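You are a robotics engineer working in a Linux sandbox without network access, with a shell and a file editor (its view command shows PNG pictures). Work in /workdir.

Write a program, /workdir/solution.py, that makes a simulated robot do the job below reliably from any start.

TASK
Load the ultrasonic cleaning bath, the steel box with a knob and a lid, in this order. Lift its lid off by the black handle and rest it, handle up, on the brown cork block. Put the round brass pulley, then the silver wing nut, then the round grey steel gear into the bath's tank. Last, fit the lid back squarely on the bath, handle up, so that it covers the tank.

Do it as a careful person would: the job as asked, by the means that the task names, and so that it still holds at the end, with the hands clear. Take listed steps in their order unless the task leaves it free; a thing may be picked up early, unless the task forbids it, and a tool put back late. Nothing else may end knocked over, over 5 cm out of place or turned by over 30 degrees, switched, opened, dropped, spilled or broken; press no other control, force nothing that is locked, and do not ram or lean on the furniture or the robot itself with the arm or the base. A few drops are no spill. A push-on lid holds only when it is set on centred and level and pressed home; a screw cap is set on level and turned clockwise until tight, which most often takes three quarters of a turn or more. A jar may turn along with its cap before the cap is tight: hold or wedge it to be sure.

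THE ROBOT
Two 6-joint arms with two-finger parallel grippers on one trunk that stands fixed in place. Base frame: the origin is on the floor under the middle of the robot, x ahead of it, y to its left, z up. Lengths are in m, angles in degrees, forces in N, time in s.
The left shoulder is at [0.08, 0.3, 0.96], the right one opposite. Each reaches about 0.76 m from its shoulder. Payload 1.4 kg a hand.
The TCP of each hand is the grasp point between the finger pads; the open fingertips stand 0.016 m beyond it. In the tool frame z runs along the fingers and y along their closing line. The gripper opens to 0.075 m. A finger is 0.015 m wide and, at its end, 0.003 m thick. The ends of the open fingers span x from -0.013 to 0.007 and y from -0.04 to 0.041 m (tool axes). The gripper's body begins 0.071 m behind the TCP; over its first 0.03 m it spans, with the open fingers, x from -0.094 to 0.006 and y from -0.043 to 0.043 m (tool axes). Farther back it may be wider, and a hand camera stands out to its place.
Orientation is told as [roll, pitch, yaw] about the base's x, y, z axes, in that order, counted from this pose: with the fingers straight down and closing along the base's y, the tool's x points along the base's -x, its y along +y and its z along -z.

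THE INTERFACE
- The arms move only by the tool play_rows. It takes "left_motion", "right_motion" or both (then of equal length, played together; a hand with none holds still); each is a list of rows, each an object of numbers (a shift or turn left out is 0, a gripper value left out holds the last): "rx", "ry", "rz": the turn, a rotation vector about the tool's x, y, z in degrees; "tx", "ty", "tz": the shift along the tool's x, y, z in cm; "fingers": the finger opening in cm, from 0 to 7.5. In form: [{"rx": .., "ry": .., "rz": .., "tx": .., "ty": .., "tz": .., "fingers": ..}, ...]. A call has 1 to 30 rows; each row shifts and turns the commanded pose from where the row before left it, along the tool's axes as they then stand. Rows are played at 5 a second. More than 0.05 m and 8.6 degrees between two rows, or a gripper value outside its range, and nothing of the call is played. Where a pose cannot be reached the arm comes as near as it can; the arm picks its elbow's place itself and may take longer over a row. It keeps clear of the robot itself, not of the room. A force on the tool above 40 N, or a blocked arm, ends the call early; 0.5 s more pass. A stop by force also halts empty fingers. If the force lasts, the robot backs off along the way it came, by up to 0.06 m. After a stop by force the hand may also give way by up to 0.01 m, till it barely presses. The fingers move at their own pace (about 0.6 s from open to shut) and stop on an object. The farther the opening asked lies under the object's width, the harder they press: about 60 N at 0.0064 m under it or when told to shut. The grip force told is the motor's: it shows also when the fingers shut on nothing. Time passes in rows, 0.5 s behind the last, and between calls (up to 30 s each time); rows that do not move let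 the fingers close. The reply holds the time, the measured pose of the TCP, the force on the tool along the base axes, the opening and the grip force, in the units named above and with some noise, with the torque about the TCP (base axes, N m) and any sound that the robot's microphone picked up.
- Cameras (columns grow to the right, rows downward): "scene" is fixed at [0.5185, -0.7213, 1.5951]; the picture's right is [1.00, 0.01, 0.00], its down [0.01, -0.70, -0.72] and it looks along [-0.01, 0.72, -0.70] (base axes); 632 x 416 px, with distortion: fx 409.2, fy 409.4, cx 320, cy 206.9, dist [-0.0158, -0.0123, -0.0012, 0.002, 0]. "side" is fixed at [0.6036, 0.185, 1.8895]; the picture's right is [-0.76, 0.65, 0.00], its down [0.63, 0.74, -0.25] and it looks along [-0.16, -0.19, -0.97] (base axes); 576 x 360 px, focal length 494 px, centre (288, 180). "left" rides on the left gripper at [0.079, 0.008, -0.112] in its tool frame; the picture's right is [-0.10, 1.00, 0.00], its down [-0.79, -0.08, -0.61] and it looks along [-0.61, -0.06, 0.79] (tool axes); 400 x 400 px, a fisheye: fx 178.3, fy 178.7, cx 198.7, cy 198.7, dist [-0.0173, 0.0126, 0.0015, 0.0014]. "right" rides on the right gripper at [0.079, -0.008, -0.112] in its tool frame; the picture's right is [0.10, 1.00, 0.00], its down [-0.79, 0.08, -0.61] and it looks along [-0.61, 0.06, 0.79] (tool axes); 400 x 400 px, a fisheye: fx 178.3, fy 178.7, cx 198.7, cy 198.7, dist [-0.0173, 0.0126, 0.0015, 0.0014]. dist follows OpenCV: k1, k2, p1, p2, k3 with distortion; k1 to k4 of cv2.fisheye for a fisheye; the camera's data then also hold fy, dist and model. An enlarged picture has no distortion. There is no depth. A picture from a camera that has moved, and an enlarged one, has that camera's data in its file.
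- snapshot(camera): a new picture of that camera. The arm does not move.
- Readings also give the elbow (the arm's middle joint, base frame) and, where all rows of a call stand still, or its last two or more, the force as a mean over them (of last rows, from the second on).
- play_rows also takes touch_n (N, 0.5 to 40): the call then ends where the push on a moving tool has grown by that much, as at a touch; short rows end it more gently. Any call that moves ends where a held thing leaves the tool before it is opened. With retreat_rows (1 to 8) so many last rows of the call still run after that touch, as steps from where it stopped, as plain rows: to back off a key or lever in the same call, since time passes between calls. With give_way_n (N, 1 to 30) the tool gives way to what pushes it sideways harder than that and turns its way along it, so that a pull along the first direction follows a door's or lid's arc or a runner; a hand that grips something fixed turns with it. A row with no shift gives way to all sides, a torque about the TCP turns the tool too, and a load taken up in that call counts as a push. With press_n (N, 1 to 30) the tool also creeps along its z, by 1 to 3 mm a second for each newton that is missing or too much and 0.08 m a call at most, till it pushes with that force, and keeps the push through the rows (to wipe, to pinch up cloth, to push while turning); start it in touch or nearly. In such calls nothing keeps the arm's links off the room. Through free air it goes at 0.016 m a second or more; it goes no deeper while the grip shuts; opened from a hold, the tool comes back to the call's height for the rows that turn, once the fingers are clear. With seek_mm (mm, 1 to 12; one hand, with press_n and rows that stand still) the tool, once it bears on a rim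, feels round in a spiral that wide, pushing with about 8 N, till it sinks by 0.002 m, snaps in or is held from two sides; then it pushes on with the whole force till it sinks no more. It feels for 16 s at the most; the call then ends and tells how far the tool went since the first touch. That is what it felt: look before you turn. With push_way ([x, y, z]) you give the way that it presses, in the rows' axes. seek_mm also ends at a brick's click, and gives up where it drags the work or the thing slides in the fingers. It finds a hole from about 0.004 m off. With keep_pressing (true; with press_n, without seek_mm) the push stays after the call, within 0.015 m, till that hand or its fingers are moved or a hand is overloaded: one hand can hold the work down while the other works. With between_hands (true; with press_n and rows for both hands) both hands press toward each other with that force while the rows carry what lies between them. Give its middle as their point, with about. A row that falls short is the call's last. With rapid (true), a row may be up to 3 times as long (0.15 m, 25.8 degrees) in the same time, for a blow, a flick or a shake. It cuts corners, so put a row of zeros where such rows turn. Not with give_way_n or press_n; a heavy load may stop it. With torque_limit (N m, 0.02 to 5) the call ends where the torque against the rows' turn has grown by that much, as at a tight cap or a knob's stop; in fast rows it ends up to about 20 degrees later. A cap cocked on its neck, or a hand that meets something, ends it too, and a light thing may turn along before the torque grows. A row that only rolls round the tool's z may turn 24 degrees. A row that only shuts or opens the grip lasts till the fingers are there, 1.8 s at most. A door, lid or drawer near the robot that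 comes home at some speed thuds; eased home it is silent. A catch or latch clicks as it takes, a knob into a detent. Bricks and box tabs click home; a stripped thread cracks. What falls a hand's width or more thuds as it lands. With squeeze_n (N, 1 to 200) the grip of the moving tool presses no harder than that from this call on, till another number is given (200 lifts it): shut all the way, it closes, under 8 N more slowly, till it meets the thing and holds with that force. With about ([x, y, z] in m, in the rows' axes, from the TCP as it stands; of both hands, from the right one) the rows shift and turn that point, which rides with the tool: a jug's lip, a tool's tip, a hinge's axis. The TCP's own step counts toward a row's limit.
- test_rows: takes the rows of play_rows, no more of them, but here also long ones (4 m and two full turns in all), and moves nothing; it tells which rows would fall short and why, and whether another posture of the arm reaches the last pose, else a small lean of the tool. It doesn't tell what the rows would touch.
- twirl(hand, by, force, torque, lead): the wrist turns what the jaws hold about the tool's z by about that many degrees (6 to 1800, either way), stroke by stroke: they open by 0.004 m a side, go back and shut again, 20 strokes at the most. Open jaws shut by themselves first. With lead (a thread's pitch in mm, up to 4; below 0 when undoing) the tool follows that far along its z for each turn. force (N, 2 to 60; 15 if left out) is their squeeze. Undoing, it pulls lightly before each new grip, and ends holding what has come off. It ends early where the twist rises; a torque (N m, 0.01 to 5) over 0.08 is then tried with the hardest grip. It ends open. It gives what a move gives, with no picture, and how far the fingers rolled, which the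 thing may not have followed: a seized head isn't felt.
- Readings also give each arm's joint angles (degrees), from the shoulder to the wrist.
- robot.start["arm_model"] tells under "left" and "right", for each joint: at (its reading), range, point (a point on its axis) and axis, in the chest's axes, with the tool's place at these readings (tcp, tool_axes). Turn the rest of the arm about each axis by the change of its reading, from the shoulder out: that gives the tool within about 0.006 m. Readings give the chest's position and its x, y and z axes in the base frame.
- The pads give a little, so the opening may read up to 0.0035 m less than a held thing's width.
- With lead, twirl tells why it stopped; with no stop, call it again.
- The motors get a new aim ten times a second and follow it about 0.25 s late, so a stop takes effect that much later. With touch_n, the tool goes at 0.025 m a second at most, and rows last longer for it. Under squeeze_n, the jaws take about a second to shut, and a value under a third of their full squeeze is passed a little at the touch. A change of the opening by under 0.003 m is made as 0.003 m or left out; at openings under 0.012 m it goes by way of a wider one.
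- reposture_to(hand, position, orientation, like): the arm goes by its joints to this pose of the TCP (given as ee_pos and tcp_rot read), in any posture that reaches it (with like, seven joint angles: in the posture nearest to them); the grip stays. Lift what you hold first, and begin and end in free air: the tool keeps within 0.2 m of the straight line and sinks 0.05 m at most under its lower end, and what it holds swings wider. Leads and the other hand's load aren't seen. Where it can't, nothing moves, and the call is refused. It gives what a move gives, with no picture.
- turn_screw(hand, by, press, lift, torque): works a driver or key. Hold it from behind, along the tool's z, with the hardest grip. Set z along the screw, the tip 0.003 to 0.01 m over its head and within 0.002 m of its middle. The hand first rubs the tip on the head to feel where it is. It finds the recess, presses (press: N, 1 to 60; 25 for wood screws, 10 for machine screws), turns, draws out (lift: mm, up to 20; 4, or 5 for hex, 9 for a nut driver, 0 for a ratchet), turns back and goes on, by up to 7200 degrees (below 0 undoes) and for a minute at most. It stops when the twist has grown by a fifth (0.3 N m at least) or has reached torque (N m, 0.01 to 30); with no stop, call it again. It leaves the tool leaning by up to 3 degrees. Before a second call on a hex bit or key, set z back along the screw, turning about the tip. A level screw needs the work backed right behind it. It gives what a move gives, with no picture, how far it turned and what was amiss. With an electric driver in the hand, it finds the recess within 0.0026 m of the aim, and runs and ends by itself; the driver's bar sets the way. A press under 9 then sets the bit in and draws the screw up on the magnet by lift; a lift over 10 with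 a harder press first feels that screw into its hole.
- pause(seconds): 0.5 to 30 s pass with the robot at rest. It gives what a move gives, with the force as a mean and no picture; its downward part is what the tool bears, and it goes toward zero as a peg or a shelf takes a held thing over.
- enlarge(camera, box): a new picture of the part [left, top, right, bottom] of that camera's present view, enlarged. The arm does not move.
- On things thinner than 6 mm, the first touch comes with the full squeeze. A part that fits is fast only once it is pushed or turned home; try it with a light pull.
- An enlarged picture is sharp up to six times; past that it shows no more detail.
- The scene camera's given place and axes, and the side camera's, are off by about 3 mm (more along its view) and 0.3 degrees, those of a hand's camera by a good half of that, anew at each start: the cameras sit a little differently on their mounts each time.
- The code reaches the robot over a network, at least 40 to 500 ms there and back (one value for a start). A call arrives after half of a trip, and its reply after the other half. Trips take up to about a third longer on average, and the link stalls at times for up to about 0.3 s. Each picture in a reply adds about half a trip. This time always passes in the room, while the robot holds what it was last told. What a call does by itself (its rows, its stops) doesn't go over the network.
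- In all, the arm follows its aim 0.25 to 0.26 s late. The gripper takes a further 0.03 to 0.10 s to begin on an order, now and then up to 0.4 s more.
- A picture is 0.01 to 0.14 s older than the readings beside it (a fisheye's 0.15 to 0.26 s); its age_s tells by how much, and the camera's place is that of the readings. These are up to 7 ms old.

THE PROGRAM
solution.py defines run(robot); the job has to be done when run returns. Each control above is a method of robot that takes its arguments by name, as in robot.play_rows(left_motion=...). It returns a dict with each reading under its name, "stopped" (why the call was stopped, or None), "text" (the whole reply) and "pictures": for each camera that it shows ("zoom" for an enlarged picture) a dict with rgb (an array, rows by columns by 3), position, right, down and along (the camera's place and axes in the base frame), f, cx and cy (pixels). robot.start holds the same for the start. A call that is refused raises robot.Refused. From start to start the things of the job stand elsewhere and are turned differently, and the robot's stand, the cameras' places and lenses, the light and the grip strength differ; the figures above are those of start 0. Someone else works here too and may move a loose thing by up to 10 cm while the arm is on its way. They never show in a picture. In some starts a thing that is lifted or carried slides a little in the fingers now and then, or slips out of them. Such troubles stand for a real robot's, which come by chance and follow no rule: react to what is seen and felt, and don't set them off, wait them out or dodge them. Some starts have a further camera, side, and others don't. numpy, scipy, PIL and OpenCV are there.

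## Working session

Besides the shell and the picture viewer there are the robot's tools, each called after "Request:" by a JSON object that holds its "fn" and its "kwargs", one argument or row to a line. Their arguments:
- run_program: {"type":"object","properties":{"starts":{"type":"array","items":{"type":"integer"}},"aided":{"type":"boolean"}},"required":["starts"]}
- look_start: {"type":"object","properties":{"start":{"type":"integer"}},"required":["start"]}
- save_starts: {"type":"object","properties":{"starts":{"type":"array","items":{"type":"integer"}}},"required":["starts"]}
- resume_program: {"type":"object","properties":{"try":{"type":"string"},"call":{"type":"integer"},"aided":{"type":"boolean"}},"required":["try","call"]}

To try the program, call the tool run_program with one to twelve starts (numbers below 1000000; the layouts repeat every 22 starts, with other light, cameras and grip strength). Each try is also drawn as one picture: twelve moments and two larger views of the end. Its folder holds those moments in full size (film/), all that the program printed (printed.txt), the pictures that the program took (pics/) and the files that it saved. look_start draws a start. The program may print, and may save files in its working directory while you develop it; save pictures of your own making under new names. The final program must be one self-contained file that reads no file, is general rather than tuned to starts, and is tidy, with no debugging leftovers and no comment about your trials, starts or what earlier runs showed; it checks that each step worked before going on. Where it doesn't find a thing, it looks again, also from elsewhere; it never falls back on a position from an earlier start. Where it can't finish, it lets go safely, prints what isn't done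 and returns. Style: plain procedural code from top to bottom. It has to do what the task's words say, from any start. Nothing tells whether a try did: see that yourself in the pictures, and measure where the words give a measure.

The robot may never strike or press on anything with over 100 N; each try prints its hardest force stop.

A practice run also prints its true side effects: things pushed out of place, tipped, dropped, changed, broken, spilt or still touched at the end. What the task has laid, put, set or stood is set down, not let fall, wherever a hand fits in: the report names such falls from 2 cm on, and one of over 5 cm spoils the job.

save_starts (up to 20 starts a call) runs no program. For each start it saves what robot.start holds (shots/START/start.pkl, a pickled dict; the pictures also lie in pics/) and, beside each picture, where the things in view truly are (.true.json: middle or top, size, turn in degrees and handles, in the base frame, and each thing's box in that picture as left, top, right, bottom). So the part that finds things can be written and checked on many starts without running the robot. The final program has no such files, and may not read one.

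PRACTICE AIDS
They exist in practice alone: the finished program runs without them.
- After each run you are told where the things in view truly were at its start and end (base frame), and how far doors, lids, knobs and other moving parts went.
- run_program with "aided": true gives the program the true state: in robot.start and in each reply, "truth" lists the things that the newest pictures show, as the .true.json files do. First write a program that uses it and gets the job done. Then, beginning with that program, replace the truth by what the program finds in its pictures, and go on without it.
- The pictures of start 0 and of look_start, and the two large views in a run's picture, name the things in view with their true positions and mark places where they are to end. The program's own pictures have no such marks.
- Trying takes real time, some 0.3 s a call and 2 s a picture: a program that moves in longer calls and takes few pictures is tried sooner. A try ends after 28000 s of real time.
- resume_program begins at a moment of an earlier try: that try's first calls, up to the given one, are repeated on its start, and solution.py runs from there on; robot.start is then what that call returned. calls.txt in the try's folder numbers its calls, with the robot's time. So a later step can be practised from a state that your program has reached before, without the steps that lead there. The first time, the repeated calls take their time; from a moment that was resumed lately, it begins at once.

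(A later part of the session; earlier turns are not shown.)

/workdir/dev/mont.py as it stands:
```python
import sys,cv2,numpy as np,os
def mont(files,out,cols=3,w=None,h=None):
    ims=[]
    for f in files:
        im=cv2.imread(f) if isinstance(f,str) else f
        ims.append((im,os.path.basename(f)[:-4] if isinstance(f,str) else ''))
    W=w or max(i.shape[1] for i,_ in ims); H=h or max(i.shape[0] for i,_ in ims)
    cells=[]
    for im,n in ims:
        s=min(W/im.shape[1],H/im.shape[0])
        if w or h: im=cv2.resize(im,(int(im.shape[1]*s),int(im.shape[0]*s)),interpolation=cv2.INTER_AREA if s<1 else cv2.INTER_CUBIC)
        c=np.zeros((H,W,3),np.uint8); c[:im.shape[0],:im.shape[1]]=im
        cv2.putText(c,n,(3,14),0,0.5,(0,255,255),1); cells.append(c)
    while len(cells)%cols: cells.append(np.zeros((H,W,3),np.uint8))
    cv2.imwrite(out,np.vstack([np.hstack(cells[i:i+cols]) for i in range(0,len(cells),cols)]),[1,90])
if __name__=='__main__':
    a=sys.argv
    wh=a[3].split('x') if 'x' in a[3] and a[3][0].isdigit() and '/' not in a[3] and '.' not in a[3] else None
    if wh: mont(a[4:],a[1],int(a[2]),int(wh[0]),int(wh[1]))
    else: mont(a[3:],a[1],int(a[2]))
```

Request:
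{"fn": "run_program", "kwargs": {
  "starts": [290,291,292,293,294,295,296,297,298,299,300]
}}

```text
start 290: the program ran to its end; ended at 597 s after 269 calls; force stops 0; side effects: none; picture: runs/044_start290/film.png
truly, at the start (base frame, m): bath lid middle [0.54, -0.04, 0.976], turned -90.0 degrees; sanding block middle [0.512, 0.255, 0.795], turned 11.0 degrees; brass pulley middle [0.62, -0.31, 0.79], turned 105.0 degrees; wing nut middle [0.503, -0.311, 0.79], turned -87.0 degrees; steel gear middle [0.563, -0.33, 0.789], turned -88.0 degrees; ultrasonic bath middle [0.552, -0.04, 0.87], turned -90.0 degrees; ultrasonic bath power button middle [0.462, -0.135, 0.806], slid to -0.0 (shut 0.0, open 0.002); ultrasonic bath timer knob middle [0.456, -0.074, 0.812], turned to 0.0 degrees (shut 0.0, open 270.0); large screwdriver middle [0.544, 0.543, 0.792], turned -112.0 degrees; bath plug middle [0.652, -0.194, 0.8], turned -85.0 degrees; t-handle key middle [0.595, 0.485, 0.784], turned -35.0 degrees; bath cord middle [0.646, -0.145, 0.794]; digital scale tare button middle [0.709, -0.33, 0.799], slid to -0.0 (shut 0.0, open 0.002); sheet offcut middle [0.696, 0.405, 0.781], turned -90.0 degrees; small screwdriver middle [0.539, 0.606, 0.786], turned -128.0 degrees; black lever middle [0.605, 0.552, 0.787], turned -162.0 degrees
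truly, at the end (base frame, m): bath lid middle [0.541, -0.043, 0.976], turned -90.0 degrees; sanding block middle [0.512, 0.255, 0.795], turned 11.0 degrees; brass pulley middle [0.571, -0.116, 0.85], turned -169.0 degrees; steel gear middle [0.565, 0.042, 0.849], turned 1.0 degrees; ultrasonic bath middle [0.552, -0.04, 0.87], turned -90.0 degrees; large screwdriver middle [0.544, 0.543, 0.792], turned -112.0 degrees; small screwdriver middle [0.539, 0.606, 0.786], turned -128.0 degrees
truly, parts that move: ultrasonic bath power button slides from 0 (shut) to 2 (open) mm: -0 at the start, -0 to -0 on the way, -0 at the end; ultrasonic bath timer knob turns from 0 (shut) to 270 (open) degrees: 0 at the start, 0 to 0 on the way, 0 at the end; digital scale tare button slides from 0 (shut) to 2 (open) mm: -0 at the start, -0 to -0 on the way, -0 at the end; feed handwheel turns from 0 (shut) to 360 (open) degrees: 0 at the start, 0 to 0 on the way, 0 at the end; tailstock handwheel turns from 0 (shut) to 360 (open) degrees: -0 at the start, -0 to -0 on the way, -0 at the end; cross slide slides from -22 (shut) to 9 (open) mm: -0 at the start, -0 to -0 on the way, -0 at the end; drill lever turns from 0 (shut) to 72 (open) degrees: -0 at the start, -0 to -0 on the way, -0 at the end; drill switch turns from 0 (shut) to 24 (open) degrees: 0 at the start, 0 to 0 on the way, 0 at the end
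Done.

start 291: the program ran to its end; ended at 800 s after 292 calls; force stops 0; side effects: bath lid on the floor; bath lid was dropped, not set down; picture: runs/044_start291/film.png
truly, at the start (base frame, m): bath lid middle [0.513, 0.092, 0.976], turned 177.0 degrees; sanding block middle [0.463, 0.355, 0.795], turned -116.0 degrees; brass pulley middle [0.634, -0.351, 0.79], turned 116.0 degrees; wing nut middle [0.47, -0.168, 0.79], turned 141.0 degrees; steel gear middle [0.527, -0.247, 0.789], turned -94.0 degrees; ultrasonic bath middle [0.512, 0.08, 0.87], turned 177.0 degrees; ultrasonic bath power button middle [0.423, 0.176, 0.806], slid to -0.0 (shut 0.0, open 0.002); ultrasonic bath timer knob middle [0.484, 0.178, 0.812], turned to 0.0 degrees (shut 0.0, open 270.0); bath cord middle [0.534, -0.07, 0.798]; bath plug middle [0.649, -0.1, 0.8], turned -90.0 degrees; digital scale tare button middle [0.709, -0.23, 0.799], slid to -0.0 (shut 0.0, open 0.002); job card middle [0.705, -0.435, 0.781], turned -96.0 degrees; large screwdriver middle [0.544, 0.643, 0.792], turned -112.0 degrees; t-handle key middle [0.595, 0.585, 0.784], turned -35.0 degrees; brass bar middle [0.745, 0.296, 0.791], turned 86.0 degrees; aluminium bar middle [0.745, 0.339, 0.791], turned 87.0 degrees
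truly, at the end (base frame, m): bath lid middle [-0.174, 0.564, 0.013], turned 7.0 degrees; sanding block middle [0.464, 0.355, 0.795], turned -116.0 degrees; bath top [0.512, 0.08, 0.84], turned 177.0 degrees; ultrasonic bath middle [0.512, 0.08, 0.87], turned 177.0 degrees; large screwdriver middle [0.544, 0.643, 0.792], turned -112.0 degrees; feed handwheel middle [0.462, 0.78, 0.815], turned to 0.0 degrees (shut 0.0, open 360.0); tailstock handwheel middle [0.526, 0.762, 0.883], turned to -0.0 degrees (shut 0.0, open 360.0)
truly, parts that move: ultrasonic bath power button slides from 0 (shut) to 2 (open) mm: -0 at the start, -0 to -0 on the way, -0 at the end; ultrasonic bath timer knob turns from 0 (shut) to 270 (open) degrees: 0 at the start, 0 to 0 on the way, 0 at the end; digital scale tare button slides from 0 (shut) to 2 (open) mm: -0 at the start, -0 to -0 on the way, -0 at the end; feed handwheel turns from 0 (shut) to 360 (open) degrees: 0 at the start, 0 to 0 on the way, 0 at the end; tailstock handwheel turns from 0 (shut) to 360 (open) degrees: -0 at the start, -0 to -0 on the way, -0 at the end; drill lever turns from 0 (shut) to 72 (open) degrees: -0 at the start, -0 to -0 on the way, -0 at the end; drill switch turns from 0 (shut) to 24 (open) degrees: 0 at the start, 0 to 0 on the way, 0 at the end; table clamp screw turns from 0 (shut) to 360 (open) degrees: 0 at the start, 0 to 0 on the way, 0 at the end
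Not done: lid back on the bath

start 292: the program ran to its end; ended at 800 s after 307 calls; force stops 0; side effects: none; picture: runs/044_start292/film.png
truly, at the start (base frame, m): bath lid middle [0.59, 0.21, 0.976], turned -90.0 degrees; sanding block middle [0.568, 0.536, 0.795], turned -159.0 degrees; brass pulley middle [0.626, -0.115, 0.79], turned -138.0 degrees; wing nut middle [0.474, 0.139, 0.79], turned 150.0 degrees; steel gear middle [0.631, 0.019, 0.789], turned 154.0 degrees; ultrasonic bath middle [0.602, 0.21, 0.87], turned -90.0 degrees; ultrasonic bath timer knob middle [0.506, 0.176, 0.812], turned to 0.0 degrees (shut 0.0, open 270.0); ultrasonic bath power button middle [0.512, 0.115, 0.806], slid to -0.0 (shut 0.0, open 0.002); emery stick middle [0.741, 0.245, 0.785], turned 85.0 degrees; bath cord middle [0.696, 0.105, 0.794]; job card middle [0.755, -0.285, 0.781], turned -96.0 degrees; bath plug middle [0.702, 0.056, 0.8], turned -85.0 degrees; measuring jug middle [0.771, -0.462, 0.845], turned -140.0 degrees; hand file middle [0.788, 0.236, 0.791], turned 94.0 degrees; digital scale tare button middle [0.759, -0.08, 0.799], slid to -0.0 (shut 0.0, open 0.002); brass bar middle [0.795, 0.446, 0.791], turned 86.0 degrees
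truly, at the end (base frame, m): bath lid middle [0.593, 0.207, 0.976], turned -89.0 degrees; sanding block middle [0.568, 0.536, 0.795], turned -159.0 degrees; brass pulley middle [0.619, 0.176, 0.85], turned 38.0 degrees; steel gear middle [0.612, 0.124, 0.849], turned 62.0 degrees; ultrasonic bath middle [0.602, 0.21, 0.87], turned -90.0 degrees
truly, parts that move: ultrasonic bath timer knob turns from 0 (shut) to 270 (open) degrees: 0 at the start, 0 to 0 on the way, 0 at the end; ultrasonic bath power button slides from 0 (shut) to 2 (open) mm: -0 at the start, -0 to -0 on the way, -0 at the end; digital scale tare button slides from 0 (shut) to 2 (open) mm: -0 at the start, -0 to -0 on the way, -0 at the end; drill lever turns from 0 (shut) to 72 (open) degrees: -0 at the start, -0 to -0 on the way, -0 at the end; drill switch turns from 0 (shut) to 24 (open) degrees: 0 at the start, 0 to 0 on the way, 0 at the end; drill quill slides from 0 (shut) to 36 (open) mm: -0 at the start, -0 to -0 on the way, -0 at the end; drill chuck turns from 0 (shut) to 360 (open) degrees: 0 at the start, 0 to 0 on the way, 0 at the end; table clamp screw turns from 0 (shut) to 360 (open) degrees: 0 at the start, 0 to 0 on the way, 0 at the end
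Done.

start 293: the program ran to its end; ended at 572 s after 239 calls; force stops 0; side effects: none; picture: runs/044_start293/film.png
truly, at the start (base frame, m): bath lid middle [0.39, 0.21, 0.976], turned -90.0 degrees; sanding block middle [0.372, 0.49, 0.795], turned 132.0 degrees; brass pulley middle [0.483, -0.201, 0.79], turned -40.0 degrees; wing nut middle [0.319, 0.05, 0.79], turned 159.0 degrees; steel gear middle [0.479, -0.082, 0.789], turned 79.0 degrees; ultrasonic bath middle [0.402, 0.21, 0.87], turned -90.0 degrees; job card middle [0.555, -0.285, 0.781], turned -96.0 degrees; measuring jug middle [0.571, -0.462, 0.845], turned -140.0 degrees; ink pad middle [0.675, -0.335, 0.788], turned -90.0 degrees; digital scale tare button middle [0.559, -0.08, 0.799], slid to -0.0 (shut 0.0, open 0.002); inspection stamp middle [0.67, -0.24, 0.811], turned -67.0 degrees; soap cup middle [0.705, -0.428, 0.815], turned -102.0 degrees; ultrasonic bath timer knob middle [0.306, 0.176, 0.812], turned to 0.0 degrees (shut 0.0, open 270.0); bath plug middle [0.502, 0.056, 0.8], turned -85.0 degrees; digital scale middle [0.645, -0.025, 0.789], turned -90.0 degrees; large screwdriver middle [0.394, 0.793, 0.792], turned -112.0 degrees
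truly, at the end (base frame, m): bath lid middle [0.392, 0.208, 0.976], turned -90.0 degrees; sanding block middle [0.373, 0.491, 0.795], turned 132.0 degrees; brass pulley middle [0.422, 0.3, 0.85], turned 27.0 degrees; wing nut middle [0.374, 0.204, 0.85], turned -177.0 degrees; steel gear middle [0.397, 0.294, 0.858], turned 133.0 degrees; ultrasonic bath middle [0.402, 0.21, 0.87], turned -90.0 degrees; large screwdriver middle [0.394, 0.793, 0.792], turned -112.0 degrees; ultrasonic bath timer knob middle [0.306, 0.176, 0.812], turned to 0.0 degrees (shut 0.0, open 270.0); t-handle key middle [0.445, 0.735, 0.784], turned -35.0 degrees; measuring jug middle [0.571, -0.462, 0.845], turned -140.0 degrees
truly, parts that move: digital scale tare button slides from 0 (shut) to 2 (open) mm: -0 at the start, -0 to -0 on the way, -0 at the end; ultrasonic bath timer knob turns from 0 (shut) to 270 (open) degrees: 0 at the start, 0 to 0 on the way, 0 at the end; drill lever turns from 0 (shut) to 72 (open) degrees: -0 at the start, -0 to -0 on the way, -0 at the end; ultrasonic bath power button slides from 0 (shut) to 2 (open) mm: -0 at the start, -0 to -0 on the way, -0 at the end; drill switch turns from 0 (shut) to 24 (open) degrees: 0 at the start, 0 to 0 on the way, 0 at the end; drill quill slides from 0 (shut) to 36 (open) mm: -0 at the start, -0 to -0 on the way, -0 at the end; drill chuck turns from 0 (shut) to 360 (open) degrees: 0 at the start, 0 to 0 on the way, 0 at the end; table clamp screw turns from 0 (shut) to 360 (open) degrees: 0 at the start, 0 to 0 on the way, 0 at the end
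Done.

start 294: the program ran to its end; ended at 507 s after 230 calls; force stops 0; side effects: none; picture: runs/044_start294/film.png
truly, at the start (base frame, m): bath lid middle [0.39, 0.21, 0.976], turned -90.0 degrees; sanding block middle [0.306, 0.438, 0.795], turned 15.0 degrees; brass pulley middle [0.487, -0.007, 0.79], turned -33.0 degrees; wing nut middle [0.271, 0.017, 0.79], turned -103.0 degrees; steel gear middle [0.383, 0.023, 0.789], turned -114.0 degrees; ultrasonic bath middle [0.402, 0.21, 0.87], turned -90.0 degrees; job card middle [0.555, -0.285, 0.781], turned -96.0 degrees; measuring jug middle [0.571, -0.462, 0.845], turned -140.0 degrees; ink pad middle [0.675, -0.335, 0.788], turned -90.0 degrees; digital scale tare button middle [0.559, -0.08, 0.799], slid to -0.0 (shut 0.0, open 0.002); inspection stamp middle [0.67, -0.24, 0.811], turned -67.0 degrees; soap cup middle [0.705, -0.428, 0.815], turned -102.0 degrees; ultrasonic bath timer knob middle [0.306, 0.176, 0.812], turned to 0.0 degrees (shut 0.0, open 270.0); bath plug middle [0.502, 0.056, 0.8], turned -85.0 degrees; digital scale middle [0.645, -0.025, 0.789], turned -90.0 degrees; large screwdriver middle [0.394, 0.793, 0.792], turned -112.0 degrees
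truly, at the end (base frame, m): bath lid middle [0.394, 0.21, 0.976], turned -90.0 degrees; sanding block middle [0.307, 0.439, 0.795], turned 15.0 degrees; brass pulley middle [0.426, 0.3, 0.85], turned 15.0 degrees; wing nut middle [0.423, 0.256, 0.846], turned -10.0 degrees; steel gear middle [0.402, 0.289, 0.859], turned -127.0 degrees; ultrasonic bath middle [0.402, 0.21, 0.87], turned -90.0 degrees; large screwdriver middle [0.394, 0.793, 0.792], turned -112.0 degrees; ultrasonic bath timer knob middle [0.306, 0.176, 0.812], turned to 0.0 degrees (shut 0.0, open 270.0); t-handle key middle [0.445, 0.735, 0.784], turned -35.0 degrees; measuring jug middle [0.571, -0.462, 0.845], turned -140.0 degrees; sheet offcut middle [0.546, 0.655, 0.781], turned -90.0 degrees
truly, parts that move: digital scale tare button slides from 0 (shut) to 2 (open) mm: -0 at the start, -0 to -0 on the way, -0 at the end; ultrasonic bath timer knob turns from 0 (shut) to 270 (open) degrees: 0 at the start, 0 to 0 on the way, 0 at the end; drill lever turns from 0 (shut) to 72 (open) degrees: -0 at the start, -0 to -0 on the way, -0 at the end; drill switch turns from 0 (shut) to 24 (open) degrees: 0 at the start, 0 to 0 on the way, 0 at the end; ultrasonic bath power button slides from 0 (shut) to 2 (open) mm: -0 at the start, -0 to -0 on the way, -0 at the end; drill quill slides from 0 (shut) to 36 (open) mm: -0 at the start, -0 to -0 on the way, -0 at the end; drill chuck turns from 0 (shut) to 360 (open) degrees: 0 at the start, 0 to 0 on the way, 0 at the end; table clamp screw turns from 0 (shut) to 360 (open) degrees: 0 at the start, 0 to 0 on the way, 0 at the end
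Done.

start 295: the program ran to its end; ended at 598 s after 277 calls; force stops 0; side effects: none; picture: runs/044_start295/film.png
truly, at the start (base frame, m): bath lid middle [0.595, -0.079, 0.976], turned -94.0 degrees; sanding block middle [0.525, 0.236, 0.795], turned 151.0 degrees; brass pulley middle [0.565, -0.373, 0.79], turned 87.0 degrees; wing nut middle [0.506, -0.422, 0.79], turned 34.0 degrees; steel gear middle [0.502, -0.349, 0.789], turned -21.0 degrees; ultrasonic bath middle [0.607, -0.08, 0.87], turned -94.0 degrees; ultrasonic bath power button middle [0.511, -0.168, 0.806], slid to -0.0 (shut 0.0, open 0.002); ultrasonic bath timer knob middle [0.508, -0.107, 0.812], turned to 0.0 degrees (shut 0.0, open 270.0); large screwdriver middle [0.594, 0.493, 0.792], turned -112.0 degrees; t-handle key middle [0.645, 0.435, 0.784], turned -35.0 degrees; bath plug middle [0.702, -0.243, 0.8], turned -83.0 degrees; small screwdriver middle [0.589, 0.556, 0.786], turned -128.0 degrees; bath cord middle [0.698, -0.193, 0.795]; black lever middle [0.655, 0.502, 0.787], turned -162.0 degrees; feed handwheel middle [0.512, 0.63, 0.815], turned to 0.0 degrees (shut 0.0, open 360.0); tailstock handwheel middle [0.576, 0.612, 0.883], turned to -0.0 degrees (shut 0.0, open 360.0)
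truly, at the end (base frame, m): bath lid middle [0.597, -0.082, 0.976], turned -92.0 degrees; sanding block middle [0.525, 0.236, 0.795], turned 151.0 degrees; brass pulley middle [0.628, -0.159, 0.85], turned -172.0 degrees; wing nut middle [0.622, -0.001, 0.851], turned 94.0 degrees; steel gear middle [0.635, -0.072, 0.849], turned 178.0 degrees; ultrasonic bath middle [0.607, -0.08, 0.87], turned -94.0 degrees; cross slide handwheel middle [0.434, 0.753, 0.827], turned to -0.0 degrees (shut 0.0, open 360.0); feed handwheel middle [0.512, 0.63, 0.815], turned to 0.0 degrees (shut 0.0, open 360.0); tailstock handwheel middle [0.576, 0.612, 0.883], turned to -0.0 degrees (shut 0.0, open 360.0); cross slide middle [0.522, 0.743, 0.849], slid to -0.0 (shut -0.022, open 0.009); lathe carriage middle [0.516, 0.753, 0.825], slid to 0.0 (shut -0.066, open 0.018); large screwdriver middle [0.594, 0.493, 0.792], turned -112.0 degrees; small screwdriver middle [0.589, 0.556, 0.786], turned -128.0 degrees
truly, parts that move: ultrasonic bath power button slides from 0 (shut) to 2 (open) mm: -0 at the start, -0 to -0 on the way, -0 at the end; ultrasonic bath timer knob turns from 0 (shut) to 270 (open) degrees: 0 at the start, 0 to 0 on the way, 0 at the end; feed handwheel turns from 0 (shut) to 360 (open) degrees: 0 at the start, 0 to 0 on the way, 0 at the end; tailstock handwheel turns from 0 (shut) to 360 (open) degrees: -0 at the start, -0 to -0 on the way, -0 at the end; digital scale tare button slides from 0 (shut) to 2 (open) mm: -0 at the start, -0 to -0 on the way, -0 at the end; cross slide handwheel turns from 0 (shut) to 360 (open) degrees: -0 at the start, -0 to -0 on the way, -0 at the end; cross slide slides from -22 (shut) to 9 (open) mm: -0 at the start,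 -0 to -0 on the way, -0 at the end; lathe carriage slides from -66 (shut) to 18 (open) mm: 0 at the start, 0 to 0 on the way, 0 at the end
Done.

start 296: the program ran to its end; ended at 615 s after 267 calls; force stops 0; side effects: none; picture: runs/044_start296/film.png
truly, at the start (base frame, m): bath lid middle [0.518, -0.143, 0.976], turned -90.0 degrees; sanding block middle [0.477, 0.118, 0.795], turned 99.0 degrees; brass pulley middle [0.578, -0.484, 0.79], turned 177.0 degrees; wing nut middle [0.421, -0.32, 0.79], turned 129.0 degrees; steel gear middle [0.507, -0.39, 0.789], turned -70.0 degrees; ultrasonic bath middle [0.53, -0.143, 0.87], turned -90.0 degrees; ultrasonic bath power button middle [0.439, -0.237, 0.806], slid to -0.0 (shut 0.0, open 0.002); ultrasonic bath timer knob middle [0.433, -0.177, 0.812], turned to 0.0 degrees (shut 0.0, open 270.0); large screwdriver middle [0.544, 0.493, 0.792], turned -112.0 degrees; t-handle key middle [0.595, 0.435, 0.784], turned -35.0 degrees; small screwdriver middle [0.539, 0.556, 0.786], turned -128.0 degrees; black lever middle [0.605, 0.502, 0.787], turned -162.0 degrees; sheet offcut middle [0.696, 0.355, 0.781], turned -90.0 degrees; tailstock handwheel middle [0.526, 0.612, 0.883], turned to -0.0 degrees (shut 0.0, open 360.0); feed handwheel middle [0.462, 0.63, 0.815], turned to 0.0 degrees (shut 0.0, open 360.0); spacer tube middle [0.726, 0.352, 0.787], turned -117.0 degrees
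truly, at the end (base frame, m): bath lid middle [0.519, -0.145, 0.976], turned -90.0 degrees; sanding block middle [0.477, 0.118, 0.795], turned 100.0 degrees; brass pulley middle [0.528, -0.121, 0.85], turned 108.0 degrees; wing nut middle [0.539, -0.203, 0.85], turned -89.0 degrees; steel gear middle [0.54, -0.067, 0.849], turned 127.0 degrees; ultrasonic bath middle [0.53, -0.143, 0.87], turned -90.0 degrees; feed handwheel middle [0.462, 0.63, 0.815], turned to 0.0 degrees (shut 0.0, open 360.0); tailstock handwheel middle [0.526, 0.612, 0.883], turned to -0.0 degrees (shut 0.0, open 360.0); cross slide handwheel middle [0.384, 0.753, 0.827], turned to -0.0 degrees (shut 0.0, open 360.0); cross slide middle [0.472, 0.743, 0.849], slid to -0.0 (shut -0.022, open 0.009); large screwdriver middle [0.544, 0.493, 0.792], turned -112.0 degrees; small screwdriver middle [0.539, 0.556, 0.786], turned -128.0 degrees; half-turned bar middle [0.526, 0.777, 0.885], turned 86.0 degrees
truly, parts that move: ultrasonic bath power button slides from 0 (shut) to 2 (open) mm: -0 at the start, -0 to -0 on the way, -0 at the end; ultrasonic bath timer knob turns from 0 (shut) to 270 (open) degrees: 0 at the start, 0 to 0 on the way, 0 at the end; tailstock handwheel turns from 0 (shut) to 360 (open) degrees: -0 at the start, -0 to -0 on the way, -0 at the end; feed handwheel turns from 0 (shut) to 360 (open) degrees: 0 at the start, 0 to 0 on the way, 0 at the end; cross slide handwheel turns from 0 (shut) to 360 (open) degrees: -0 at the start, -0 to -0 on the way, -0 at the end; cross slide slides from -22 (shut) to 9 (open) mm: -0 at the start, -0 to -0 on the way, -0 at the end; drill lever turns from 0 (shut) to 72 (open) degrees: -0 at the start, -0 to -0 on the way, -0 at the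 end; drill switch turns from 0 (shut) to 24 (open) degrees: 0 at the start, 0 to 0 on the way, 0 at the end
Done.

start 297: the program ran to its end; ended at 473 s after 214 calls; force stops 0; side effects: none; picture: runs/044_start297/film.png
truly, at the start (base frame, m): bath lid middle [0.49, 0.21, 0.976], turned -90.0 degrees; sanding block middle [0.386, 0.413, 0.795], turned 91.0 degrees; brass pulley middle [0.488, -0.1, 0.79], turned 157.0 degrees; wing nut middle [0.38, 0.101, 0.79], turned -33.0 degrees; steel gear middle [0.453, 0.028, 0.789], turned -119.0 degrees; ultrasonic bath middle [0.502, 0.21, 0.87], turned -90.0 degrees; ultrasonic bath timer knob middle [0.406, 0.176, 0.812], turned to 0.0 degrees (shut 0.0, open 270.0); ultrasonic bath power button middle [0.412, 0.115, 0.806], slid to -0.0 (shut 0.0, open 0.002); job card middle [0.655, -0.285, 0.781], turned -96.0 degrees; measuring jug middle [0.671, -0.462, 0.845], turned -140.0 degrees; digital scale tare button middle [0.659, -0.08, 0.799], slid to -0.0 (shut 0.0, open 0.002); emery stick middle [0.641, 0.245, 0.785], turned 85.0 degrees; bath cord middle [0.596, 0.105, 0.794]; ink pad middle [0.775, -0.335, 0.788], turned -90.0 degrees; inspection stamp middle [0.77, -0.24, 0.811], turned -67.0 degrees; bath plug middle [0.602, 0.056, 0.8], turned -85.0 degrees
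truly, at the end (base frame, m): bath lid middle [0.493, 0.208, 0.976], turned -90.0 degrees; sanding block middle [0.387, 0.414, 0.795], turned 91.0 degrees; brass pulley middle [0.501, 0.236, 0.85], turned 117.0 degrees; wing nut middle [0.498, 0.171, 0.85], turned 88.0 degrees; steel gear middle [0.509, 0.284, 0.849], turned -66.0 degrees; ultrasonic bath middle [0.502, 0.21, 0.87], turned -90.0 degrees; large screwdriver middle [0.494, 0.793, 0.792], turned -112.0 degrees; ultrasonic bath timer knob middle [0.406, 0.176, 0.812], turned to 0.0 degrees (shut 0.0, open 270.0)
truly, parts that move: ultrasonic bath timer knob turns from 0 (shut) to 270 (open) degrees: 0 at the start, 0 to 0 on the way, 0 at the end; ultrasonic bath power button slides from 0 (shut) to 2 (open) mm: -0 at the start, -0 to -0 on the way, -0 at the end; digital scale tare button slides from 0 (shut) to 2 (open) mm: -0 at the start, -0 to -0 on the way, -0 at the end; drill lever turns from 0 (shut) to 72 (open) degrees: -0 at the start, -0 to -0 on the way, -0 at the end; drill switch turns from 0 (shut) to 24 (open) degrees: 0 at the start, 0 to 0 on the way, 0 at the end; drill quill slides from 0 (shut) to 36 (open) mm: -0 at the start, -0 to -0 on the way, -0 at the end; drill chuck turns from 0 (shut) to 360 (open) degrees: 0 at the start, 0 to 0 on the way, 0 at the end; table clamp screw turns from 0 (shut) to 360 (open) degrees: 0 at the start, 0 to 0 on the way, 0 at the end
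Done.

start 298: the program ran to its end; ended at 631 s after 275 calls; force stops 0; side effects: none; picture: runs/044_start298/film.png
truly, at the start (base frame, m): bath lid middle [0.54, 0.01, 0.976], turned -90.0 degrees; sanding block middle [0.473, 0.219, 0.795], turned -39.0 degrees; brass pulley middle [0.583, -0.264, 0.79], turned 66.0 degrees; wing nut middle [0.441, -0.308, 0.79], turned -9.0 degrees; steel gear middle [0.534, -0.335, 0.789], turned -158.0 degrees; ultrasonic bath middle [0.552, 0.01, 0.87], turned -90.0 degrees; ultrasonic bath power button middle [0.462, -0.085, 0.806], slid to -0.0 (shut 0.0, open 0.002); ultrasonic bath timer knob middle [0.456, -0.024, 0.812], turned to 0.0 degrees (shut 0.0, open 270.0); large screwdriver middle [0.544, 0.593, 0.792], turned -112.0 degrees; bath plug middle [0.652, -0.144, 0.8], turned -85.0 degrees; digital scale tare button middle [0.709, -0.28, 0.799], slid to -0.0 (shut 0.0, open 0.002); t-handle key middle [0.595, 0.535, 0.784], turned -35.0 degrees; bath cord middle [0.646, -0.095, 0.794]; sheet offcut middle [0.696, 0.455, 0.781], turned -90.0 degrees; aluminium bar middle [0.745, 0.289, 0.791], turned 87.0 degrees; brass bar middle [0.745, 0.246, 0.791], turned 86.0 degrees
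truly, at the end (base frame, m): bath lid middle [0.542, 0.013, 0.976], turned -89.0 degrees; sanding block middle [0.474, 0.219, 0.795], turned -39.0 degrees; brass pulley middle [0.566, 0.088, 0.85], turned 143.0 degrees; steel gear middle [0.579, -0.069, 0.854], turned -60.0 degrees; ultrasonic bath middle [0.552, 0.01, 0.87], turned -90.0 degrees; feed handwheel middle [0.462, 0.73, 0.815], turned to 0.0 degrees (shut 0.0, open 360.0); tailstock handwheel middle [0.526, 0.712, 0.883], turned to -0.0 degrees (shut 0.0, open 360.0); large screwdriver middle [0.544, 0.593, 0.792], turned -112.0 degrees; small screwdriver middle [0.539, 0.656, 0.786], turned -128.0 degrees
truly, parts that move: ultrasonic bath power button slides from 0 (shut) to 2 (open) mm: -0 at the start, -0 to -0 on the way, -0 at the end; ultrasonic bath timer knob turns from 0 (shut) to 270 (open) degrees: 0 at the start, 0 to 0 on the way, 0 at the end; digital scale tare button slides from 0 (shut) to 2 (open) mm: -0 at the start, -0 to -0 on the way, -0 at the end; feed handwheel turns from 0 (shut) to 360 (open) degrees: 0 at the start, 0 to 0 on the way, 0 at the end; tailstock handwheel turns from 0 (shut) to 360 (open) degrees: -0 at the start, -0 to -0 on the way, -0 at the end; drill lever turns from 0 (shut) to 72 (open) degrees: -0 at the start, -0 to -0 on the way, -0 at the end; drill switch turns from 0 (shut) to 24 (open) degrees: 0 at the start, 0 to 0 on the way, 0 at the end; table clamp screw turns from 0 (shut) to 360 (open) degrees: 0 at the start, 0 to 0 on the way, 0 at the end
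Done.

start 299: the program ran to its end; ended at 654 s after 278 calls; force stops 0; side effects: none; picture: runs/044_start299/film.png
truly, at the start (base frame, m): bath lid middle [0.59, 0.01, 0.976], turned -90.0 degrees; sanding block middle [0.569, 0.275, 0.795], turned 155.0 degrees; brass pulley middle [0.7, -0.286, 0.79], turned 17.0 degrees; wing nut middle [0.476, -0.247, 0.79], turned -72.0 degrees; steel gear middle [0.536, -0.275, 0.789], turned 178.0 degrees; ultrasonic bath middle [0.602, 0.01, 0.87], turned -90.0 degrees; ultrasonic bath power button middle [0.512, -0.085, 0.806], slid to -0.0 (shut 0.0, open 0.002); ultrasonic bath timer knob middle [0.506, -0.024, 0.812], turned to 0.0 degrees (shut 0.0, open 270.0); large screwdriver middle [0.594, 0.593, 0.792], turned -112.0 degrees; bath plug middle [0.702, -0.144, 0.8], turned -85.0 degrees; t-handle key middle [0.645, 0.535, 0.784], turned -35.0 degrees; digital scale tare button middle [0.759, -0.28, 0.799], slid to -0.0 (shut 0.0, open 0.002); bath cord middle [0.696, -0.095, 0.794]; sheet offcut middle [0.746, 0.455, 0.781], turned -90.0 degrees; small screwdriver middle [0.589, 0.656, 0.786], turned -128.0 degrees; black lever middle [0.655, 0.602, 0.787], turned -162.0 degrees
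truly, at the end (base frame, m): bath lid middle [0.592, 0.011, 0.976], turned -90.0 degrees; sanding block middle [0.569, 0.275, 0.795], turned 155.0 degrees; brass pulley middle [0.633, 0.088, 0.85], turned 71.0 degrees; wing nut middle [0.645, -0.067, 0.85], turned -89.0 degrees; steel gear middle [0.63, 0.085, 0.87], turned -129.0 degrees; ultrasonic bath middle [0.602, 0.01, 0.87], turned -90.0 degrees; feed handwheel middle [0.512, 0.73, 0.815], turned to 0.0 degrees (shut 0.0, open 360.0)
truly, parts that move: ultrasonic bath power button slides from 0 (shut) to 2 (open) mm: -0 at the start, -0 to -0 on the way, -0 at the end; ultrasonic bath timer knob turns from 0 (shut) to 270 (open) degrees: 0 at the start, 0 to 0 on the way, 0 at the end; digital scale tare button slides from 0 (shut) to 2 (open) mm: -0 at the start, -0 to -0 on the way, -0 at the end; feed handwheel turns from 0 (shut) to 360 (open) degrees: 0 at the start, 0 to 0 on the way, 0 at the end; tailstock handwheel turns from 0 (shut) to 360 (open) degrees: -0 at the start, -0 to -0 on the way, -0 at the end; drill lever turns from 0 (shut) to 72 (open) degrees: -0 at the start, -0 to -0 on the way, -0 at the end; drill switch turns from 0 (shut) to 24 (open) degrees: 0 at the start, 0 to 0 on the way, 0 at the end; drill quill slides from 0 (shut) to 36 (open) mm: -0 at the start, -0 to -0 on the way, -0 at the end
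Done.

start 300: the program ran to its end; ended at 601 s after 270 calls; force stops 0; side effects: none; picture: runs/044_start300/film.png
truly, at the start (base frame, m): bath lid middle [0.59, 0.01, 0.976], turned -90.0 degrees; sanding block middle [0.509, 0.331, 0.795], turned 47.0 degrees; brass pulley middle [0.69, -0.24, 0.79], turned 154.0 degrees; wing nut middle [0.478, -0.253, 0.79], turned 50.0 degrees; steel gear middle [0.576, -0.299, 0.789], turned -97.0 degrees; ultrasonic bath middle [0.602, 0.01, 0.87], turned -90.0 degrees; ultrasonic bath power button middle [0.512, -0.085, 0.806], slid to -0.0 (shut 0.0, open 0.002); ultrasonic bath timer knob middle [0.506, -0.024, 0.812], turned to 0.0 degrees (shut 0.0, open 270.0); large screwdriver middle [0.594, 0.593, 0.792], turned -112.0 degrees; bath plug middle [0.702, -0.144, 0.8], turned -85.0 degrees; t-handle key middle [0.645, 0.535, 0.784], turned -35.0 degrees; digital scale tare button middle [0.759, -0.28, 0.799], slid to -0.0 (shut 0.0, open 0.002); bath cord middle [0.696, -0.095, 0.794]; sheet offcut middle [0.746, 0.455, 0.781], turned -90.0 degrees; small screwdriver middle [0.589, 0.656, 0.786], turned -128.0 degrees; aluminium bar middle [0.795, 0.289, 0.791], turned 87.0 degrees
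truly, at the end (base frame, m): bath lid middle [0.596, 0.009, 0.976], turned -90.0 degrees; sanding block middle [0.509, 0.331, 0.795], turned 47.0 degrees; brass pulley middle [0.624, 0.096, 0.85], turned -126.0 degrees; steel gear middle [0.633, 0.072, 0.858], turned -12.0 degrees; ultrasonic bath middle [0.602, 0.01, 0.87], turned -90.0 degrees
truly, parts that move: ultrasonic bath power button slides from 0 (shut) to 2 (open) mm: -0 at the start, -0 to -0 on the way, -0 at the end; ultrasonic bath timer knob turns from 0 (shut) to 270 (open) degrees: 0 at the start, 0 to 0 on the way, 0 at the end; digital scale tare button slides from 0 (shut) to 2 (open) mm: -0 at the start, -0 to -0 on the way, -0 at the end; feed handwheel turns from 0 (shut) to 360 (open) degrees: 0 at the start, 0 to 0 on the way, 0 at the end; tailstock handwheel turns from 0 (shut) to 360 (open) degrees: -0 at the start, -0 to -0 on the way, -0 at the end; drill lever turns from 0 (shut) to 72 (open) degrees: -0 at the start, -0 to -0 on the way, -0 at the end; drill switch turns from 0 (shut) to 24 (open) degrees: 0 at the start, 0 to 0 on the way, 0 at the end; drill quill slides from 0 (shut) to 36 (open) mm: -0 at the start, -0 to -0 on the way, -0 at the end
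Done.
```

```bash
cd /workdir; grep -n -v play_rows runs/044_start291/calls.txt | tail -32; tail -50 runs/044_start291/calls.txt | awk '{printf "%s:%s:%s ", $1,$2,substr($4,1,4)}'; echo; for d in runs/04[34]_*; do echo -n "$(basename $d):$(grep -c reposture $d/calls.txt) "; done; python3 - <<'E'
import sys,glob,cv2,numpy as np
sys.path.insert(0,'dev')
from mont import mont
fs=sorted(glob.glob('runs/044_start291/pics/*.png'))[-16:]
ims=[]
for f in fs:
    im=cv2.imread(f); im=(255*(im/255.)**0.75).astype(np.uint8)
    s=min(420/im.shape[1],400/im.shape[0]); im=cv2.resize(im,None,fx=s,fy=s,interpolation=cv2.INTER_AREA)
    cv2.putText(im,f.split('/')[-1],(4,18),0,0.6,(0,0,255),2); ims.append(im)
mont(ims,'dev/o2.jpg',4,420,400)
E
```

```text
212:212 507.7 s enlarge
214:214 515.3 s snapshot
217:217 524.3 s snapshot
223:223 537.0 s reposture_to
229:229 548.5 s enlarge
231:231 556.4 s snapshot
233:233 565.8 s snapshot
234:234 568.5 s snapshot
237:237 580.6 s snapshot
240:240 593.5 s enlarge
242:242 600.3 s snapshot
244:244 608.6 s snapshot
245:245 611.1 s snapshot
248:248 623.1 s snapshot
251:251 635.9 s enlarge
254:254 647.5 s snapshot
257:257 660.9 s snapshot
258:258 663.6 s snapshot
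261:261 676.0 s snapshot
264:264 689.4 s enlarge
266:266 696.2 s snapshot
268:268 704.7 s snapshot
269:269 707.4 s snapshot
272:272 719.9 s snapshot
275:275 733.1 s enlarge
277:277 738.9 s snapshot
279:279 746.6 s snapshot
280:280 749.3 s snapshot
283:283 761.2 s snapshot
286:286 773.3 s snapshot
287:287 775.9 s snapshot
290:290 788.2 s snapshot
243:608.3:play 244:608.6:snap 245:611.1:snap 246:620.0:play 247:622.8:play 248:623.1:snap 249:632.7:play 250:635.5:play 251:635.9:enla 252:643.8:play 253:647.2:play 254:647.5:snap 255:656.9:play 256:660.5:play 257:660.9:snap 258:663.6:snap 259:672.9:play 260:675.7:play 261:676.0:snap 262:686.2:play 263:689.0:play 264:689.4:enla 265:695.9:play 266:696.2:snap 267:704.4:play 268:704.7:snap 269:707.4:snap 270:716.6:play 271:719.6:play 272:719.9:snap 273:729.7:play 274:732.8:play 275:733.1:enla 276:738.5:play 277:738.9:snap 278:746.3:play 279:746.6:snap 280:749.3:snap 281:758.3:play 282:760.9:play 283:761.2:snap 284:770.4:play 285:773.0:play 286:773.3:snap 287:775.9:snap 288:785.0:play 289:787.9:play 290:788.2:snap 291:797.5:play 292:800.3:play 
043_start279:0 043_start280:0 043_start281:0 043_start282:0 043_start283:0 043_start284:0 043_start285:0 043_start286:0 043_start287:0 043_start288:0 043_start289:0 044_start290:0 044_start291:1 044_start292:0 044_start293:1 044_start294:0 044_start295:0 044_start296:0 044_start297:0 044_start298:0 044_start299:0 044_start300:0 
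```

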